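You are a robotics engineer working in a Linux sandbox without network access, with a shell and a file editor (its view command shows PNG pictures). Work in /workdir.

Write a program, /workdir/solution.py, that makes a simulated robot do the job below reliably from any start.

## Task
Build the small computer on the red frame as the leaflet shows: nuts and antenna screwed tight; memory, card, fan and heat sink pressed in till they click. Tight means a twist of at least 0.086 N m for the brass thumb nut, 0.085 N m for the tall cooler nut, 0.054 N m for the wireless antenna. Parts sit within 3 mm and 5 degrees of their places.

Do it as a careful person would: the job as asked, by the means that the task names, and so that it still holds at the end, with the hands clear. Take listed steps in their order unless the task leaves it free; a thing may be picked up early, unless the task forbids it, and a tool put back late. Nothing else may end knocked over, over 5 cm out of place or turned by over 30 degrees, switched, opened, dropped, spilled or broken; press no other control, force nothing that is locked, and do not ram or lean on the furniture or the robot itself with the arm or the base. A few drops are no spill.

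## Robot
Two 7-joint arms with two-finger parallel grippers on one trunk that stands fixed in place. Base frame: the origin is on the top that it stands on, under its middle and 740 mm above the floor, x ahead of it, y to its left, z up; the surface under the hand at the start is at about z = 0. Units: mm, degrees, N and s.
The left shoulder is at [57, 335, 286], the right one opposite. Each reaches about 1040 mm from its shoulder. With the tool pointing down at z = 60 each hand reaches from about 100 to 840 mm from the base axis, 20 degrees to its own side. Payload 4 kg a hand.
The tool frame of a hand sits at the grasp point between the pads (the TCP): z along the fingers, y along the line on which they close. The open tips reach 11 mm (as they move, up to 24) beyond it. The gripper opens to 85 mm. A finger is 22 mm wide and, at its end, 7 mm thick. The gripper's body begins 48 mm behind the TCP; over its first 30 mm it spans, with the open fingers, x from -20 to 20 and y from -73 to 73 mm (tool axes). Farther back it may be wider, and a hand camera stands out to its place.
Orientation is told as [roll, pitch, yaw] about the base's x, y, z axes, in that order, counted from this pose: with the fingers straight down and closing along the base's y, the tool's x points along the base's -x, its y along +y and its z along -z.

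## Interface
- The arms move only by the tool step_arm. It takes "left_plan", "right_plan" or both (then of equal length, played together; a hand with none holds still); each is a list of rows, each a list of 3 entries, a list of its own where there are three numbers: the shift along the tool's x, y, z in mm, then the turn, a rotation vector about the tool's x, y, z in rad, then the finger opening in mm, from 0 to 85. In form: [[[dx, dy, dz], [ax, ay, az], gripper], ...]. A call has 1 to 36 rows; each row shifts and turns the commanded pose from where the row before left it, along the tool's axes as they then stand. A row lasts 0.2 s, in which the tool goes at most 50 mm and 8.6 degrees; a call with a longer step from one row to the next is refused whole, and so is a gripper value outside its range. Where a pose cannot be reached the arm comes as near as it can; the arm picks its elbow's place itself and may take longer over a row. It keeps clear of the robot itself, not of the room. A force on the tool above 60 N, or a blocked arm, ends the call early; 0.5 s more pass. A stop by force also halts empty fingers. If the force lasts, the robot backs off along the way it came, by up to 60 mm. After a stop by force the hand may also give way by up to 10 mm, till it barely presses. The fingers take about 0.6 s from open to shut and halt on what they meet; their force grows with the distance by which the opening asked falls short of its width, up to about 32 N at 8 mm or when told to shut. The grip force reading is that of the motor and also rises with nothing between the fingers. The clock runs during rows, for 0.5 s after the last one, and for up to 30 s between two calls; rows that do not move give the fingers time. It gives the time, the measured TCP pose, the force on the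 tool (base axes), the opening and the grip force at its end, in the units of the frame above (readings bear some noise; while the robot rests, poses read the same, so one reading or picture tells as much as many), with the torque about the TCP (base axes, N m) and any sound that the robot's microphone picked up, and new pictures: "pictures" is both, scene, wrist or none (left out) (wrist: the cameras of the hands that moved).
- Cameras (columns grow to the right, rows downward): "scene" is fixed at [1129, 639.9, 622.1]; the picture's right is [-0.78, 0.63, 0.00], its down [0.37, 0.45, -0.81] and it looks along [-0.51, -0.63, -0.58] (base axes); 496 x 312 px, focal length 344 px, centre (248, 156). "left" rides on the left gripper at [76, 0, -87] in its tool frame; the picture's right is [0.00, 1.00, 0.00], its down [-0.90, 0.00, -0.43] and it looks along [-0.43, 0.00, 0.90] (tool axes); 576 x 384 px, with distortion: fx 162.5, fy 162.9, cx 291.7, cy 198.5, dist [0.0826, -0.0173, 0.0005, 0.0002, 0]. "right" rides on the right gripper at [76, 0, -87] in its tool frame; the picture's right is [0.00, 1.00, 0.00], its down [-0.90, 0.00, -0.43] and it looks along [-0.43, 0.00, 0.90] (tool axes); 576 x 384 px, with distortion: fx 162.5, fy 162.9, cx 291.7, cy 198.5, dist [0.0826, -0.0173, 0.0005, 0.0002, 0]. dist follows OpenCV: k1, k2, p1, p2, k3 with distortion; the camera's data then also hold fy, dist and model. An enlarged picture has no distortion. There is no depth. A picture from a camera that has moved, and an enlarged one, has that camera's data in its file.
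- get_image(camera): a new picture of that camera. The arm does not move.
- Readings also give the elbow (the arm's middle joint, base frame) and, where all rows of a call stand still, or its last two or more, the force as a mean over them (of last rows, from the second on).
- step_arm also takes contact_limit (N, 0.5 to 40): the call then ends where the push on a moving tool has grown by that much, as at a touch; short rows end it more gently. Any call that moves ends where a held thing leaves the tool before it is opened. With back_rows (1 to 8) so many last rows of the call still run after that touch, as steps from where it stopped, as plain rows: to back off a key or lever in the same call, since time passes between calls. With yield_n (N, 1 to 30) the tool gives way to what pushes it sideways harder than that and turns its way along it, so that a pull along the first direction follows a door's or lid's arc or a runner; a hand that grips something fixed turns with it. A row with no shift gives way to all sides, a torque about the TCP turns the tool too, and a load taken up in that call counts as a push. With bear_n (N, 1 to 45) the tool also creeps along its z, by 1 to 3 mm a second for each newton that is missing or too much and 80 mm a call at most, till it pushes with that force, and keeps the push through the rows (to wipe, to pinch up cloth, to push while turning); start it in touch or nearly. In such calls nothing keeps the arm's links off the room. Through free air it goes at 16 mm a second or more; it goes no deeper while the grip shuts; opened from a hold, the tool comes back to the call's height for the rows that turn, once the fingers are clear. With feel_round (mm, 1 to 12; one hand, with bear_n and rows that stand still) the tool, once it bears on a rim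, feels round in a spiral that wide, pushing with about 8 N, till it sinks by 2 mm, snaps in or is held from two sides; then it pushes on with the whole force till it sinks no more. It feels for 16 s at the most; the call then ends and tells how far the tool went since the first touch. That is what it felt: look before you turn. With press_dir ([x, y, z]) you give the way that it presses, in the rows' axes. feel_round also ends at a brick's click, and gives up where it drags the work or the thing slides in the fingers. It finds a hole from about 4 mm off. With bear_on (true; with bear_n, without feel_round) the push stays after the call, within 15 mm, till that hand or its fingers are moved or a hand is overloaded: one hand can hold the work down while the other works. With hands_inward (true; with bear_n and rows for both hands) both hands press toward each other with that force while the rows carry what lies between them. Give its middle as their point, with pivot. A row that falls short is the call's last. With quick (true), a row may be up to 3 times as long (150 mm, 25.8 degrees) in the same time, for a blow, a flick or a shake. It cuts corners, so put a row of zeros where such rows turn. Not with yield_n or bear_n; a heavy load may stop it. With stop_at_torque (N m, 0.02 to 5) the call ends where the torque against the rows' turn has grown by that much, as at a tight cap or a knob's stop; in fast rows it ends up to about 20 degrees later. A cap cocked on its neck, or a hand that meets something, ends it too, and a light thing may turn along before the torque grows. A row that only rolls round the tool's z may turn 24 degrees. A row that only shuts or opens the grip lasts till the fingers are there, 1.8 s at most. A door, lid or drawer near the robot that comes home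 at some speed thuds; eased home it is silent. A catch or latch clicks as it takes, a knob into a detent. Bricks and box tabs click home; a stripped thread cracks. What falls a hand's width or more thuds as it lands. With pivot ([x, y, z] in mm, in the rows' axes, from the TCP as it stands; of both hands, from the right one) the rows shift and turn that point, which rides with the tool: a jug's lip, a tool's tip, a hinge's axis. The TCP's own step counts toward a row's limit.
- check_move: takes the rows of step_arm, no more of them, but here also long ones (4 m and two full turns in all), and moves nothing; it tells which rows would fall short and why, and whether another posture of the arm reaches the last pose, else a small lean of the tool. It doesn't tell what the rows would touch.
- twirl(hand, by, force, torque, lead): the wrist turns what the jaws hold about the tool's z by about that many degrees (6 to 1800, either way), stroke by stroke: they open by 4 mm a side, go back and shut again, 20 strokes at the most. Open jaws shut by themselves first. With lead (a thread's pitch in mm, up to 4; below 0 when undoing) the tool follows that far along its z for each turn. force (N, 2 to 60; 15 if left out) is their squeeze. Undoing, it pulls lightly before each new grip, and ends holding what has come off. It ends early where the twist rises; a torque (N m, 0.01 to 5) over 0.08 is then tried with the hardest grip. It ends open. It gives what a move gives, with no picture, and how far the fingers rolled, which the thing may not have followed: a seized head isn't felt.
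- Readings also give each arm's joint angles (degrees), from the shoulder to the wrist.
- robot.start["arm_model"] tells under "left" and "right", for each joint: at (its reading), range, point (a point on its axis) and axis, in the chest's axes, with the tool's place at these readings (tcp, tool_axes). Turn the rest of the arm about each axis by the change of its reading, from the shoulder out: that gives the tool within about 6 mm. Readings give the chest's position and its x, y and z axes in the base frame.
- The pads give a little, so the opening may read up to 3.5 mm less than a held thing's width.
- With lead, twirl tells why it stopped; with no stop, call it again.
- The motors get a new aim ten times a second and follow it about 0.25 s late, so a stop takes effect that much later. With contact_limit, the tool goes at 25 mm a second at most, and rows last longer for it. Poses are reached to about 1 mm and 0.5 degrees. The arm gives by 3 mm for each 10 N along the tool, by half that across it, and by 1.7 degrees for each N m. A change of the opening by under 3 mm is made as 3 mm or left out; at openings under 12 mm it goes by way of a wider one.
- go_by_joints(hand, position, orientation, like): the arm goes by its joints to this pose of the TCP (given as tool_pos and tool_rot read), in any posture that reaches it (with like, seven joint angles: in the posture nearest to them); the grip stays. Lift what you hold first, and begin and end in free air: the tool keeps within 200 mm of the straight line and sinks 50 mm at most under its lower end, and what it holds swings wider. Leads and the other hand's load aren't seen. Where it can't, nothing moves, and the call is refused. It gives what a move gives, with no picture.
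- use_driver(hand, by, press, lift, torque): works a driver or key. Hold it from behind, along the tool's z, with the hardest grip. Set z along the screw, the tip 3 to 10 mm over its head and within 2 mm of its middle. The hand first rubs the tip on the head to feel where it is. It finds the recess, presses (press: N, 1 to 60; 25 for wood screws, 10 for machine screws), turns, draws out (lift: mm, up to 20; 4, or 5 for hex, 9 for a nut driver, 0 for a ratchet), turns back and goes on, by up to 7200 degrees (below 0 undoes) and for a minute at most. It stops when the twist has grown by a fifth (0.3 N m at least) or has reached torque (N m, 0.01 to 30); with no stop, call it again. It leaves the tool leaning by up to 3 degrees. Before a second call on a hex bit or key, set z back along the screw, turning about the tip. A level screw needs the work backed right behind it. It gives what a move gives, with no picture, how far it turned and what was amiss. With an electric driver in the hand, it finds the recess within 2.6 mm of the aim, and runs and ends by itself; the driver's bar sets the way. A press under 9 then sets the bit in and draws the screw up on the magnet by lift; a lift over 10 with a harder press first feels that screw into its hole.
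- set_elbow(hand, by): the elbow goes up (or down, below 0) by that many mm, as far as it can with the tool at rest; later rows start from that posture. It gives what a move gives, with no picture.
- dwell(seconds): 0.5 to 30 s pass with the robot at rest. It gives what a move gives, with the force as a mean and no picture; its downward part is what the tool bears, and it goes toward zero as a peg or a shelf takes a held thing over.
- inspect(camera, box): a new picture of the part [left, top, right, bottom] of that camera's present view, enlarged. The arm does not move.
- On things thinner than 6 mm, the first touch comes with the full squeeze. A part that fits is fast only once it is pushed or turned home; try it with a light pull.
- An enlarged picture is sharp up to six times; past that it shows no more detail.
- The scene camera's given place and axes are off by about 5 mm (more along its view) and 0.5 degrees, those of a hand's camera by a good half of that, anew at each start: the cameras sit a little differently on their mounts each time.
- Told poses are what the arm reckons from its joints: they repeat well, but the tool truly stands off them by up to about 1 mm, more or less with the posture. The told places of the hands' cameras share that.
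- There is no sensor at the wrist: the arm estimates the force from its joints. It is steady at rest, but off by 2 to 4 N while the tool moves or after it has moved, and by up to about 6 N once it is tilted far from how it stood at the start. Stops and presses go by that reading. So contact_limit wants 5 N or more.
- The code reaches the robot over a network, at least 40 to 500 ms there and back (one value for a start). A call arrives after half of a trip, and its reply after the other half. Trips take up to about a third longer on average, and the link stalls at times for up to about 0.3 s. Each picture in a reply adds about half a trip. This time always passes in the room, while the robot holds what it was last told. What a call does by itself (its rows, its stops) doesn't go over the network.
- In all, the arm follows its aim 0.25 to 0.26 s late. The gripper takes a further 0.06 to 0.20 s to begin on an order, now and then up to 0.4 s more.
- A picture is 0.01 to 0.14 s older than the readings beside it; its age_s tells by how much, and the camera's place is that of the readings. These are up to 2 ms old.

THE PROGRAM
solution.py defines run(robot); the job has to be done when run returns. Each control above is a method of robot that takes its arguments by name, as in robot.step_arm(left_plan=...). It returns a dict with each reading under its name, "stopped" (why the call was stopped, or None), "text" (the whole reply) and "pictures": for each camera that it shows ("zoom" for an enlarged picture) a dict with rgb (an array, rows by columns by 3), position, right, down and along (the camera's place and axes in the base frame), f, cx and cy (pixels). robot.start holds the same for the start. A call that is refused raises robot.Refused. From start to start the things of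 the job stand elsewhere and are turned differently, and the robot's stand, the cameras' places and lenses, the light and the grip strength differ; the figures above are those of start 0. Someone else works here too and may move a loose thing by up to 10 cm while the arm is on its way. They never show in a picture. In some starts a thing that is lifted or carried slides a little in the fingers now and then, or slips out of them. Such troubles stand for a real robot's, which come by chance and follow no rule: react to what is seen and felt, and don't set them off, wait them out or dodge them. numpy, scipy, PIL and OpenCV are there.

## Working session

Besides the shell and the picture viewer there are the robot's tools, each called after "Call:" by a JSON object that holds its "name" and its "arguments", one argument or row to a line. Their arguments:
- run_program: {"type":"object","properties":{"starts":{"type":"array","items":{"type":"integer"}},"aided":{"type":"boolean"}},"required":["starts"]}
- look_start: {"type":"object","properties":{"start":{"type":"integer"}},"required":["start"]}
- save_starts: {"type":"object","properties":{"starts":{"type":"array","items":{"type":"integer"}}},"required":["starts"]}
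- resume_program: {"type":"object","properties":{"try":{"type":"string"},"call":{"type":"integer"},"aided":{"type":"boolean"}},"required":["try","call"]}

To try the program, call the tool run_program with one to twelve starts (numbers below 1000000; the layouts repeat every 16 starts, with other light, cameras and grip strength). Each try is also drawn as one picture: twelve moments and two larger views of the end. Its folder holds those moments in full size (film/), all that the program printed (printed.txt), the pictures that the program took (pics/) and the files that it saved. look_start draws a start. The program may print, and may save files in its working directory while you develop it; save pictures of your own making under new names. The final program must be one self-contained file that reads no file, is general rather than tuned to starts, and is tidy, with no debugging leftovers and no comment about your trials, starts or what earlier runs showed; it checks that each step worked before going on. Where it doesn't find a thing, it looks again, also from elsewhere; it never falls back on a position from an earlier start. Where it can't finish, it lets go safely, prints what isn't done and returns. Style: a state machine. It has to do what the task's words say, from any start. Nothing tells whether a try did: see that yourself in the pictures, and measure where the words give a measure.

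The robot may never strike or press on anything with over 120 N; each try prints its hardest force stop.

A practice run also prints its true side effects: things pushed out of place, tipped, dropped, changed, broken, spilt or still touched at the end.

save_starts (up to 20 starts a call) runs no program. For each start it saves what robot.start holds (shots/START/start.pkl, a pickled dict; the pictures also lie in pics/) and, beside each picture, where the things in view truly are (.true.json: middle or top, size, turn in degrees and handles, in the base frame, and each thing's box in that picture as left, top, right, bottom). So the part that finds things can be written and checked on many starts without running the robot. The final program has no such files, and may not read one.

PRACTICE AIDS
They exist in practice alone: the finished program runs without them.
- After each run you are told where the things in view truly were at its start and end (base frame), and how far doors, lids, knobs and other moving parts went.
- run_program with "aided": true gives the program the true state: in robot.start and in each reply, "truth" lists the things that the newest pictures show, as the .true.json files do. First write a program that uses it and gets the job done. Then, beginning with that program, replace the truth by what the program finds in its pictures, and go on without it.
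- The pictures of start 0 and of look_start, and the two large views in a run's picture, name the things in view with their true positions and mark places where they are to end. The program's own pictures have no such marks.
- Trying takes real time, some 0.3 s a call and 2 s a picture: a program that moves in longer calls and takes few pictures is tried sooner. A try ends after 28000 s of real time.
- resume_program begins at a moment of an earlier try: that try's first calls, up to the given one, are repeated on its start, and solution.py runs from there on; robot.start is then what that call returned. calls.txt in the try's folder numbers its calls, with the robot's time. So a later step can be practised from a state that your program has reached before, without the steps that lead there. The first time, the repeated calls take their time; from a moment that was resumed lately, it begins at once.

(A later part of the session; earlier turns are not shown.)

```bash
TALL_NUT = Kind('tall cooler nut', tall_nut_shape(), 0, (barrel(7, (20.3, 36), (12, 17, 22, 24.5, 27)),), LYING)
FAN = Kind('fan', fan_shape(), 4, (
    Pinch(1, ((-25, 25), (-25, 25), (0, 15)), ((-8, 0, 8), (2, 4, 6, 7.5, 9, 11, 13))),
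    Pinch(2, ((-25, 25), (-25, 25), (0, 15)), ((-8, 8), (-14, 14)), 15)))
MEMORY = Kind('memory module', memory_shape(), 1, (
    Pinch(1, ((-66.5, 66.5), (-3.3, 3.3), (6, 37.2)), ((-15, 0, 15), (20, 23, 26))),
    Pinch(2, ((-64, 64), (-3, 3), (0, 37.2)), ((-45, -30, 0, 30, 45), (-2.5, 0, 2.5)))),
    ON_SIDES[:2], holder=holder_shape(143, 13, 12))
ANTENNA = Kind('antenna', antenna_shape(), 0, (barrel(6, (0, 31), (8, 12, 16, 20)),), LYING)
CARD = Kind('graphics card', card_shape(), 1, (
    Pinch(0, ((-8, 8), (-66, 66), (8, 60.7)), ((-12, 0, 12), (38, 44))),
    Pinch(2, ((-8, -2), (-41, 41), (0, 64)), ((-6, -3, 0, 4), (-32, 0, 32)))), ON_SIDES[2:])
DRIVE = Kind('drive', drive_shape(), 2, (
    Pinch(0, ((-3.3, 3.3), (-34.7, 34.7), (0, 99.8)), ((0,), (74, 80))),
    Pinch(1, ((-3.3, 3.3), (-34.7, 34.7), (0, 99.8)), ((-2.8, 0, 2.8), (30, 50, 74, 80)))),
    ON_SIDES[2:3], holder=holder_shape(15, 77, 14))
SUPPLY = Kind('power supply', supply_shape(), 2, (
    Pinch(1, ((-49.6, 49.6), (-27, 27), (0, 39.6)), ((-20, 0, 20), (12, 18, 26))),
    Pinch(2, ((-49.6, 49.6), (-27, 27), (0, 39.6)), ((-20, 0, 20), (-8, 8)), 15)))

# The big ones come first: what has been found is left out of the search for the rest.
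KINDS = (MOTHERBOARD, SUPPLY, CARD, DRIVE, MEMORY, COOLER, FAN, PROCESSOR, HEAT_SINK, THUMB_NUT, TALL_NUT, ANTENNA)


@dataclass
class Thread:
    pitch: float
    torque: float       # asked of the wrist, somewhat over what counts as tight
    width: float        # where the fingers turn it
    tips: float         # how far over its seat the finger tips stay
    top: float          # where the stretch that they touch ends


@dataclass
class Step:
    kind: Kind
    host: Kind          # the part that takes it; None for the frame
    seat: tuple         # its place on the host
    mouth: float        # how far over its seat it first meets the host
    rest: float = 0.0   # how far over its seat it stays before it is pressed or screwed home
    press_at: tuple = None
    thread: Thread = None


STEPS = (
    Step(MOTHERBOARD, None, (0, 0, BOARD_SEAT), 11.5),
    *(Step(THUMB_NUT, None, (x, y, BOARD_SEAT + 1.6), 9.5, 4.3, thread=Thread(0.7, 0.12, 14.8, 7.5, 16)) for x, y in POSTS[:2]),
    Step(HEAT_SINK, MOTHERBOARD, (36.2, -40, 1.9), 4.5, 1.0, press_at=(0, 0, 17)),
    Step(PROCESSOR, MOTHERBOARD, (-25, -5, 4.6), 3.0),
    Step(COOLER, MOTHERBOARD, (-25, -5, 10.5), 17.0),
    *(Step(TALL_NUT, MOTHERBOARD, (x, -5, 12.8), 13.5, 4.9, thread=Thread(0.7, 0.12, 14, 25.5, 36)) for x in (15, -65)),
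    Step(FAN, COOLER, (0, 0, 22.0), 4.5, 1.0, press_at=(0, 0, 15)),
    *(Step(MEMORY, MOTHERBOARD, (-12.9, y, 2.0), 7.0, 2.5, press_at=(0, 0, 37.2)) for y in (45.9, 69.9)),
    Step(ANTENNA, MOTHERBOARD, (-30.3, -74.6, 31.6), 8.0, 3.7, thread=Thread(1.3, 0.082, 12, 14, 31)),
    Step(CARD, MOTHERBOARD, (67, -10, 2.0), 7.5, 1.2, press_at=(-5, 0, 64)),
    *(Step(DRIVE, None, (x, 147.6, PLATE_TOP), 22.0) for x in (81.8, 41.9)),
    Step(SUPPLY, None, (-40.1, 147.7, PLATE_TOP), 8.0),
)
E
cat > src/g_plan.py <<'E'


# --------------------------------------------------------------------------
# What stands where on the bench, and how a part gets to its seat.
# --------------------------------------------------------------------------

@dataclass(eq=False)
class Thing:
    shape: Shape
    pose: np.ndarray
    kind: Kind = None

    @property
    def middle(self):
        return carry(self.pose, self.shape.middle)

    @property
    def corners(self):
        return carry(self.pose, box_corners(self.shape.bounds))


@dataclass
class Bench:
    frame: Thing = None
    mat: Thing = None
    fixtures: list = field(default_factory=list)
    loose: list = field(default_factory=list)
    mounted: list = field(default_factory=list)

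    def things(self, *without):
        return [thing for thing in [self.frame, *self.fixtures, *self.loose, *self.mounted] if thing and thing not in without]

    def hiding(self, *without):
        """The things as the cameras' code takes them."""
        return [(thing.shape, thing.pose) for thing in self.things(*without)]

    def host(self, step):
        return next(thing for thing in [self.frame, *self.mounted] if thing.kind is step.host)

    def seat(self, step):
        host = self.host(step).pose
        return shift(carry(host, step.seat)) @ turn(Z, heading(host[:3, 0]))

    def missing(self, kind):
        return sum(step.kind is kind for step in STEPS) - sum(thing.kind is kind for thing in self.things())

    def relief(self, *without):
        return Relief(self.things(*without) + [self.mat] * bool(self.mat))


class Relief:
    """How high things stand over each square millimetre of the table."""

    CORNER, SIZE = np.array([50, -700]), (1400, 1000)

    def __init__(self, things):
        self.maps = {0: np.zeros(self.SIZE, np.float32)}
        boxes = [carry(thing.pose, box_corners(box)) for thing in things for box in thing.shape.solids]
        for corners in sorted(boxes, key=lambda corners: corners[:, 2].max()):
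            outline = cv2.convexHull(((corners[:, :2] - self.CORNER) * 16).round().astype(np.int32))
            cv2.fillConvexPoly(self.maps[0], outline, float(max(corners[:, 2].max(), 0)), shift=4)

    def heights(self, points, radius=0):
        """The greatest height within the radius of each point."""
        radius = round(radius)
        if radius not in self.maps:
            shape = cv2.MORPH_ELLIPSE if radius < 10 else cv2.MORPH_RECT
            self.maps[radius] = cv2.dilate(self.maps[0], cv2.getStructuringElement(shape, (2 * radius + 1,) * 2))
        columns, rows = ((points[..., k] - self.CORNER[k] + 0.5).astype(int).clip(0, self.SIZE[1 - k] - 1) for k in range(2))
        return self.maps[radius][rows, columns]

    def headroom(self, poses, groups, margin=0.0):
        """For each pose, how far its groups of points stay over all that is within the margin of them."""
        room = np.full(len(poses), np.inf)
        for first in range(0, len(poses), 1000):
            part = slice(first, first + 1000)
            for points, radius in groups:
                placed = carry(poses[part], points)
                over = placed[..., 2] - self.heights(placed, radius + margin)
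                room[part] = np.minimum(room[part], over.min(1) - (radius - 1.2) / 2)
        return room

    def passes(self, arm, poses):
        """Whether the upper arm and the forearm stay clear."""
        elbow, wrist = arm.limbs(poses)
        points = np.array([a + share * (b - a) for a, b in ((arm.shoulder, elbow), (elbow, wrist)) for share in (0.35, 0.55, 0.75, 1)])
        return (points[..., 2] - self.heights(points, 40)).min(0) > 50


@dataclass
class Leg:
    """Where a held part goes next: to its seat, to a rest on the bench, or into the other hand."""
    end: str
    pose: np.ndarray
    grip: Grips = None


class Planner:
    """Weighs the ways of getting one part to its seat: in one go, by way of the bench, or from hand to hand."""

    DETOUR = 4.0
    MEETING = np.array([520.0, 0.0, 220.0])

    def __init__(self, bench, arms, part, step):
        self.bench, self.arms, self.part, self.step = bench, arms, part, step
        self.kind, self.grips = part.kind, part.kind.grips
        self.relief = bench.relief(part)
        self.memo = {}

    def strain(self, arm, poses, grips, lift, most_lean=65.0, most_slant=38.0):
        """The cost of each grip at each pose of the part; infinite where the arm can't reach or the hand has no room."""
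        leans = np.degrees(np.arccos(np.clip(-poses[:, 2, :3] @ grips.poses[:, :3, 2].T, -1, 1)))
        slants = np.degrees(np.arcsin(np.abs(poses[:, 2, :3] @ grips.poses[:, :3, 1].T).clip(0, 1)))
        table = np.full(leans.shape, np.inf)
        for width in np.unique(grips.widths):
            tips = carry(grips.poses, [(x, 0, tip_reach(width)) for x in (-11, 11)])
            lowest = (tips @ poses[:, 2, :3].T).min(1).T + poses[:, 2, 3, None]
            floor = self.relief.heights(poses[:, :3, 3], 0).clip(0, MAT_TOP)[:, None] - MAT_TOP * (slants > 2)
            rows, columns = np.nonzero((leans <= most_lean) & (slants <= most_slant) & (grips.widths == width) & (lowest > floor - MAT_TOP))
            tools = poses[rows] @ grips.poses[columns]
            costs = arm.effort(tools, lift) + (leans[rows, columns] / 25) ** 2 + (slants[rows, columns] / 15) ** 2
            able = np.isfinite(costs)
            hand = hand_skin(slack(width), width)
            able[able] = self.relief.passes(arm, tools[able])
            for group in hand[::-1]:
                able[able] = self.relief.headroom(tools[able], [group]) > 0.2
            costs[able] += np.clip((1.5 - self.relief.headroom(tools[able], hand, 2)) / 1.5, 0, 1.3)
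            table[rows[able], columns[able]] = costs[able]
        return table

    # -- the three ends of a leg

    def to_seat(self, arm, grips):
        seats = self.kind.twins(raised(self.bench.seat(self.step), self.step.rest * bool(self.step.thread)))
        most_lean = 16.0 if self.step.thread else 36.0
        table = self.strain(arm, seats, grips, self.step.mouth + 6, most_lean)
        if self.step.thread or self.step.press_at:
            # A push or a twist has to pass through the middle of the part.
            centre = np.array(self.step.press_at or (0, 0, 0))
            table += np.linalg.norm((carry(grips.poses, (0, 0, 20)) - centre)[:, :2], axis=1) / 12
        return table, seats

    @cached_property
    def rests(self):
        """Poses in which the part could be put down, each with its twins, at a few open and level places."""
        shape, mat = self.kind.shape, self.bench.mat
        spots = carry(mat.pose, [(x, y, 0) for x in range(-245, 150, 15) for y in range(-410, 420, 15)])
        reach = np.linalg.norm(np.ptp(shape.bounds, axis=0)[:2]) / 2 + 6
        levels = self.relief.heights(spots)
        around = spots[:, None] + circle(reach, 0, 16)
        level = (levels <= MAT_TOP) & (self.relief.heights(spots, 0.75 * reach) == levels) & (self.relief.heights(around) == levels[:, None]).all(1)
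        crowding = sum(np.clip(self.relief.heights(spots[:, None] + circle(radius, 0, 24), 8) - 0.4 * radius, 0, 25).mean(1)
                       for radius in (25, 45, 70, 100, 140))
        distance = np.min([np.linalg.norm((spots - arm.shoulder)[:, :2], axis=1) for arm in self.arms], 0)
        merit = np.where(level, -crowding - np.abs(distance - 540) / 40 - np.linalg.norm(spots - self.part.middle, axis=1) / 100
                         - 2 * (levels < MAT_TOP), -np.inf)
        poses = []
        for _ in range(5):
            best = merit.argmax()
            for stance in self.kind.rests * int(np.isfinite(merit[best])):
                whole = 360 / (self.kind.turns or 360) if stance is UPRIGHT else 360
                for yaw in np.arange(0, whole, 30):
                    pose = turn(Z, yaw) @ stance
                    poses.append(self.kind.twins(shape.rested(shift(spots[best] - carry(pose, shape.middle)) @ pose, levels[best]), 12))
            merit[np.linalg.norm(spots - spots[best], axis=1) < 110] = -np.inf
        return np.array(poses).reshape(-1, self.kind.turns or 12, 4, 4)

    def to_rests(self, arm, grips):
        if grips is self.grips and (arm, 'rests') in self.memo:
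            return self.memo[arm, 'rests']
        table = self.strain(arm, self.rests.reshape(-1, 4, 4), grips, 15, most_slant=8).reshape(*self.rests.shape[:2], len(grips))
        if grips is self.grips:
            self.memo[arm, 'rests'] = table
        return table

    def meetings(self, giver, given, taken):
        """For each pair of grips, the cost of passing the part on and the pose in which it is passed."""
        taker = self.other(giver)
        first, second = np.broadcast_arrays(given.poses[:, None], taken.poses[None])
        apart_axis = unit(second[..., :3, 2] - first[..., :3, 2] + 1e-6) * giver.side
        ahead = first[..., :3, 2] + second[..., :3, 2] + 1e-3 * first[..., :3, 0]
        ahead = unit(ahead - dot(ahead, apart_axis)[..., None] * apart_axis)
        upright = np.tile(np.eye(4), (*ahead.shape[:2], 1, 1))
        upright[..., :3, :3] = np.stack([np.cross(apart_axis, -ahead), apart_axis, -ahead], -2)
        upright[..., :3, 3] = -(upright[..., :3, :3] @ (first + second)[..., :3, 3:])[..., 0] / 2
        poses = np.array([shift(self.MEETING) @ turn(Y, -pitch) @ upright for pitch in (0, 20, 40, 60, 80)])
        costs = giver.effort(poses @ first) + taker.effort(poses @ second)
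        costs[:, angle_between(first[..., :3, 2], second[..., :3, 2]) < 75] = np.inf
        poses, costs = np.take_along_axis(poses, costs.argmin(0)[None, ..., None, None], 0)[0], costs.min(0)
        for row, (pose, width) in enumerate(zip(given.poses, given.widths)):
            for other in np.unique(taken.widths):
                chosen = np.flatnonzero(np.isfinite(costs[row]) & (taken.widths == other))
                points = np.vstack([skin(boxes, 11) for boxes in finger_solids(slack(other), other)] + [skin(PALM, 16), skin(CUFF, 32)])
                points, boxes = carry(inverse(pose) @ taken.poses[chosen], points), hand_solids(slack(width, 12))
                costs[row, chosen] += np.where(within(points, boxes, 6), np.inf, 1.5 * within(points, boxes, 14))
        return costs, poses

    def other(self, arm):
        return self.arms[1 - self.arms.index(arm)]

    # -- whole ways

    def holding(self, arm, legs):
        """The cost of getting to the seat in so many legs from each of the part's grips."""
        if (arm, legs) not in self.memo:
            self.memo[arm, legs] = self.grips.costs + self.onward(arm, self.grips, legs)[0]
        return self.memo[arm, legs]

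    def onward(self, arm, grips, legs):
        """The same for any grips, and a function that gives the next leg for one of them."""
        table, seats = self.to_seat(arm, grips)
        options = [(table, lambda row: Leg('seat', seats[row]))]
        if legs > 1 and len(self.rests):
            again = np.min([(self.to_rests(hand, self.grips) + self.holding(hand, legs - 1)).min((1, 2)) for hand in self.arms], 0)
            rested = (self.to_rests(arm, grips) + again[:, None, None] + self.DETOUR).reshape(-1, len(grips))
            options.append((rested, lambda row: Leg('rest', self.rests.reshape(-1, 4, 4)[row])))
        if legs > 1 and self.kind.shape.radius > 22:
            value = self.holding(self.other(arm), legs - 1)
            takers, givers = self.shortlist(value), np.arange(len(grips))
            if grips is self.grips:
                givers = self.shortlist(np.minimum(self.from_here(arm)[0].min(0), self.to_rests(arm, grips).min((0, 1), initial=np.inf)) + grips.costs)
            passed = np.full((len(takers), len(grips)), np.inf)
            if len(takers) and len(givers):
                costs, poses = self.meetings(arm, grips[givers], self.grips[takers])
                passed[:, givers] = (costs + value[takers] + self.DETOUR).T
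                options.append((passed, lambda row: Leg('pass', poses[0, row], self.grips[takers[row]])))

        def first_leg():
            table, leg = min(options, key=lambda option: option[0].min())
            return leg(table[:, 0].argmin())

        return np.min([table.min(0) for table, _ in options], 0), first_leg

    def shortlist(self, costs, count=40):
        """The cheapest grips that are unlike each other."""
        poses, kept = self.grips.poses, []
        free = np.isfinite(costs)
        for best in np.argsort(costs):
            if free[best] and len(kept) < count:
                kept.append(best)
                free &= (np.linalg.norm(poses[:, :3, 3] - poses[best, :3, 3], axis=1) > 9) | ((poses * poses[best])[:, :3, :3].sum((1, 2)) < 2.96)
        return np.array(kept, int)

    def from_here(self, arm):
        if (arm, 'here') not in self.memo:
            twins = self.kind.twins(self.part.pose)
            self.memo[arm, 'here'] = self.strain(arm, twins, self.grips, 16), twins
        return self.memo[arm, 'here']

    def pick(self, preferred):
        """The arm that is to pick the part up, the twin of the part's pose that its grip refers to, and that grip."""
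        for legs in (1, 2, 3, 4):
            tables = [self.from_here(arm)[0] + self.holding(arm, legs) + 0.7 * (arm is not preferred) for arm in self.arms]
            best = int(np.argmin([table.min() for table in tables]))
            if tables[best].min() < self.DETOUR * (legs + 1) + 2 * (legs - 1) or (legs == 4 and np.isfinite(tables[best].min())):
                twin, grip = np.unravel_index(tables[best].argmin(), tables[best].shape)
                return self.arms[best], self.from_here(self.arms[best])[1][twin], self.grips[grip]
            if not any(np.isfinite(self.from_here(arm)[0]).any() for arm in self.arms):
                break
        raise Trouble('there is no way to take it to its place')

    def next_leg(self, arm, grip):
        for legs in (1, 2, 3, 4):
            costs, first_leg = self.onward(arm, grip, legs)
            if costs[0] < self.DETOUR * (legs + 1) + 2 * (legs - 1) or (legs == 4 and np.isfinite(costs[0])):
                return first_leg()
        raise Trouble('it cannot be put anywhere as it is held')
E
cat > t6.py <<'E'
from ds import *
class Rb: pass
NAMES={MOTHERBOARD:'mother',SUPPLY:'power',CARD:'card',DRIVE:'drive',MEMORY:'memory',COOLER:'cooler block',FAN:'fan',PROCESSOR:'processor',HEAT_SINK:'sink',THUMB_NUT:'thumb',TALL_NUT:'tall',ANTENNA:'antenna'}
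def arms_of(s):
    r=Rb(); r.start=pickle.load(open(f'shots/{s%16}/start.pkl','rb')); return [Arm(r,'left'),Arm(r,'right')]
if __name__=='__main__':
    for k in KINDS:
        t=time.time(); g=k.grips; print(k.name,len(g),np.unique(g.widths,return_counts=True),'%.1fs'%(time.time()-t))
    for a in arms_of(0): print(a.posture(a.pose),a.roll)
    for s in SETS:
        C=load(s)
        for n,T,j in C.get('log',[])[::9]:
            a=arms_of(s)[n=='right']; print(np.round(a.posture(T)),j[4:],a.side)
        if C.get('log'): break
E
OMP_NUM_THREADS=1 python3 t6.py; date
```

```text
motherboard 46 (array([22.]), array([46])) 0.3s
power supply 1002 (array([39.6, 54. ]), array([160, 842])) 0.3s
graphics card 1048 (array([16., 64.]), array([232, 816])) 0.5s
drive 1354 (array([ 6.6, 69.4]), array([ 180, 1174])) 0.3s
memory module 2152 (array([ 6.6, 37.2]), array([ 664, 1488])) 0.5s
cooler 1590 (array([26, 54]), array([  72, 1518])) 0.3s
fan 2760 (array([15, 50]), array([ 160, 2600])) 0.4s
processor 488 (array([35., 40.]), array([ 48, 440])) 0.2s
heat sink 4804 (array([22]), array([4804])) 0.7s
brass thumb nut 2628 (array([14.8]), array([2628])) 0.9s
tall cooler nut 2380 (array([14.]), array([2380])) 0.9s
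antenna 2992 (array([12]), array([2992])) 1.3s
(np.float64(546.3436764473769), np.float64(0.015033036688401011), np.float64(80.0839179924281), np.float64(171.48147795740502)) 152.0
(np.float64(568.7384627300769), np.float64(0.13747964438047355), np.float64(82.5890613932879), np.float64(-150.43667344872466)) -142.1
[672.   0.  82.  90.] [ 9.8 81.8 85.2] 1
[407.   0.  43. -10.] [-14.3  44.7   6. ] 1
[622.   0.  70. 110.] [  7.5  69.4 105.8] 1
[503.   0.  53. 110.] [12.9 53.  99. ] 1
[ 553.    0.   68. -107.] [  2.   68.8 106. ] -1
[ 442.   -0.   50. -110.] [14.7 51.3 96.4] -1
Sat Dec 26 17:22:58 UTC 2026
```

```bash
cd /workdir; ls; ls src src_old; wc -l src/*.py src_old/*.py
```

```text
__pycache__
ba.py
build.sh
cal4.pkl
calres.pkl
calres2.pkl
dev.py
ds.py
h1.py
h2.py
lib0.py
m1.pkl
m1.py
m2.pkl
m2.py
m3.pkl
m3.py
m4.py
m5.py
m6.py
m7.py
m8.py
meas.py
mont.py
pics
runs
shots
solution.py
src
src_old
start0
t1.py
t2.py
t3.py
t4.py
t5.py
t6.py
t_close.py
t_collect.py
v
x1.py
x2.py
x3.py
x4.py
src:
a_geom.py
b_shapes.py
c_view.py
d_tint.py
e_arm.py
f_kinds.py
g_plan.py

src_old:
a_geom.py
b_shapes.py
c_view.py
d_tint.py
e_arm.py
f_setup.py
   275 src/a_geom.py
   288 src/b_shapes.py
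   183 src/c_view.py
   219 src/d_tint.py
   212 src/e_arm.py
   173 src/f_kinds.py
   267 src/g_plan.py
   227 src_old/a_geom.py
   245 src_old/b_shapes.py
   183 src_old/c_view.py
   217 src_old/d_tint.py
   155 src_old/e_arm.py
    44 src_old/f_setup.py
  2688 total
```

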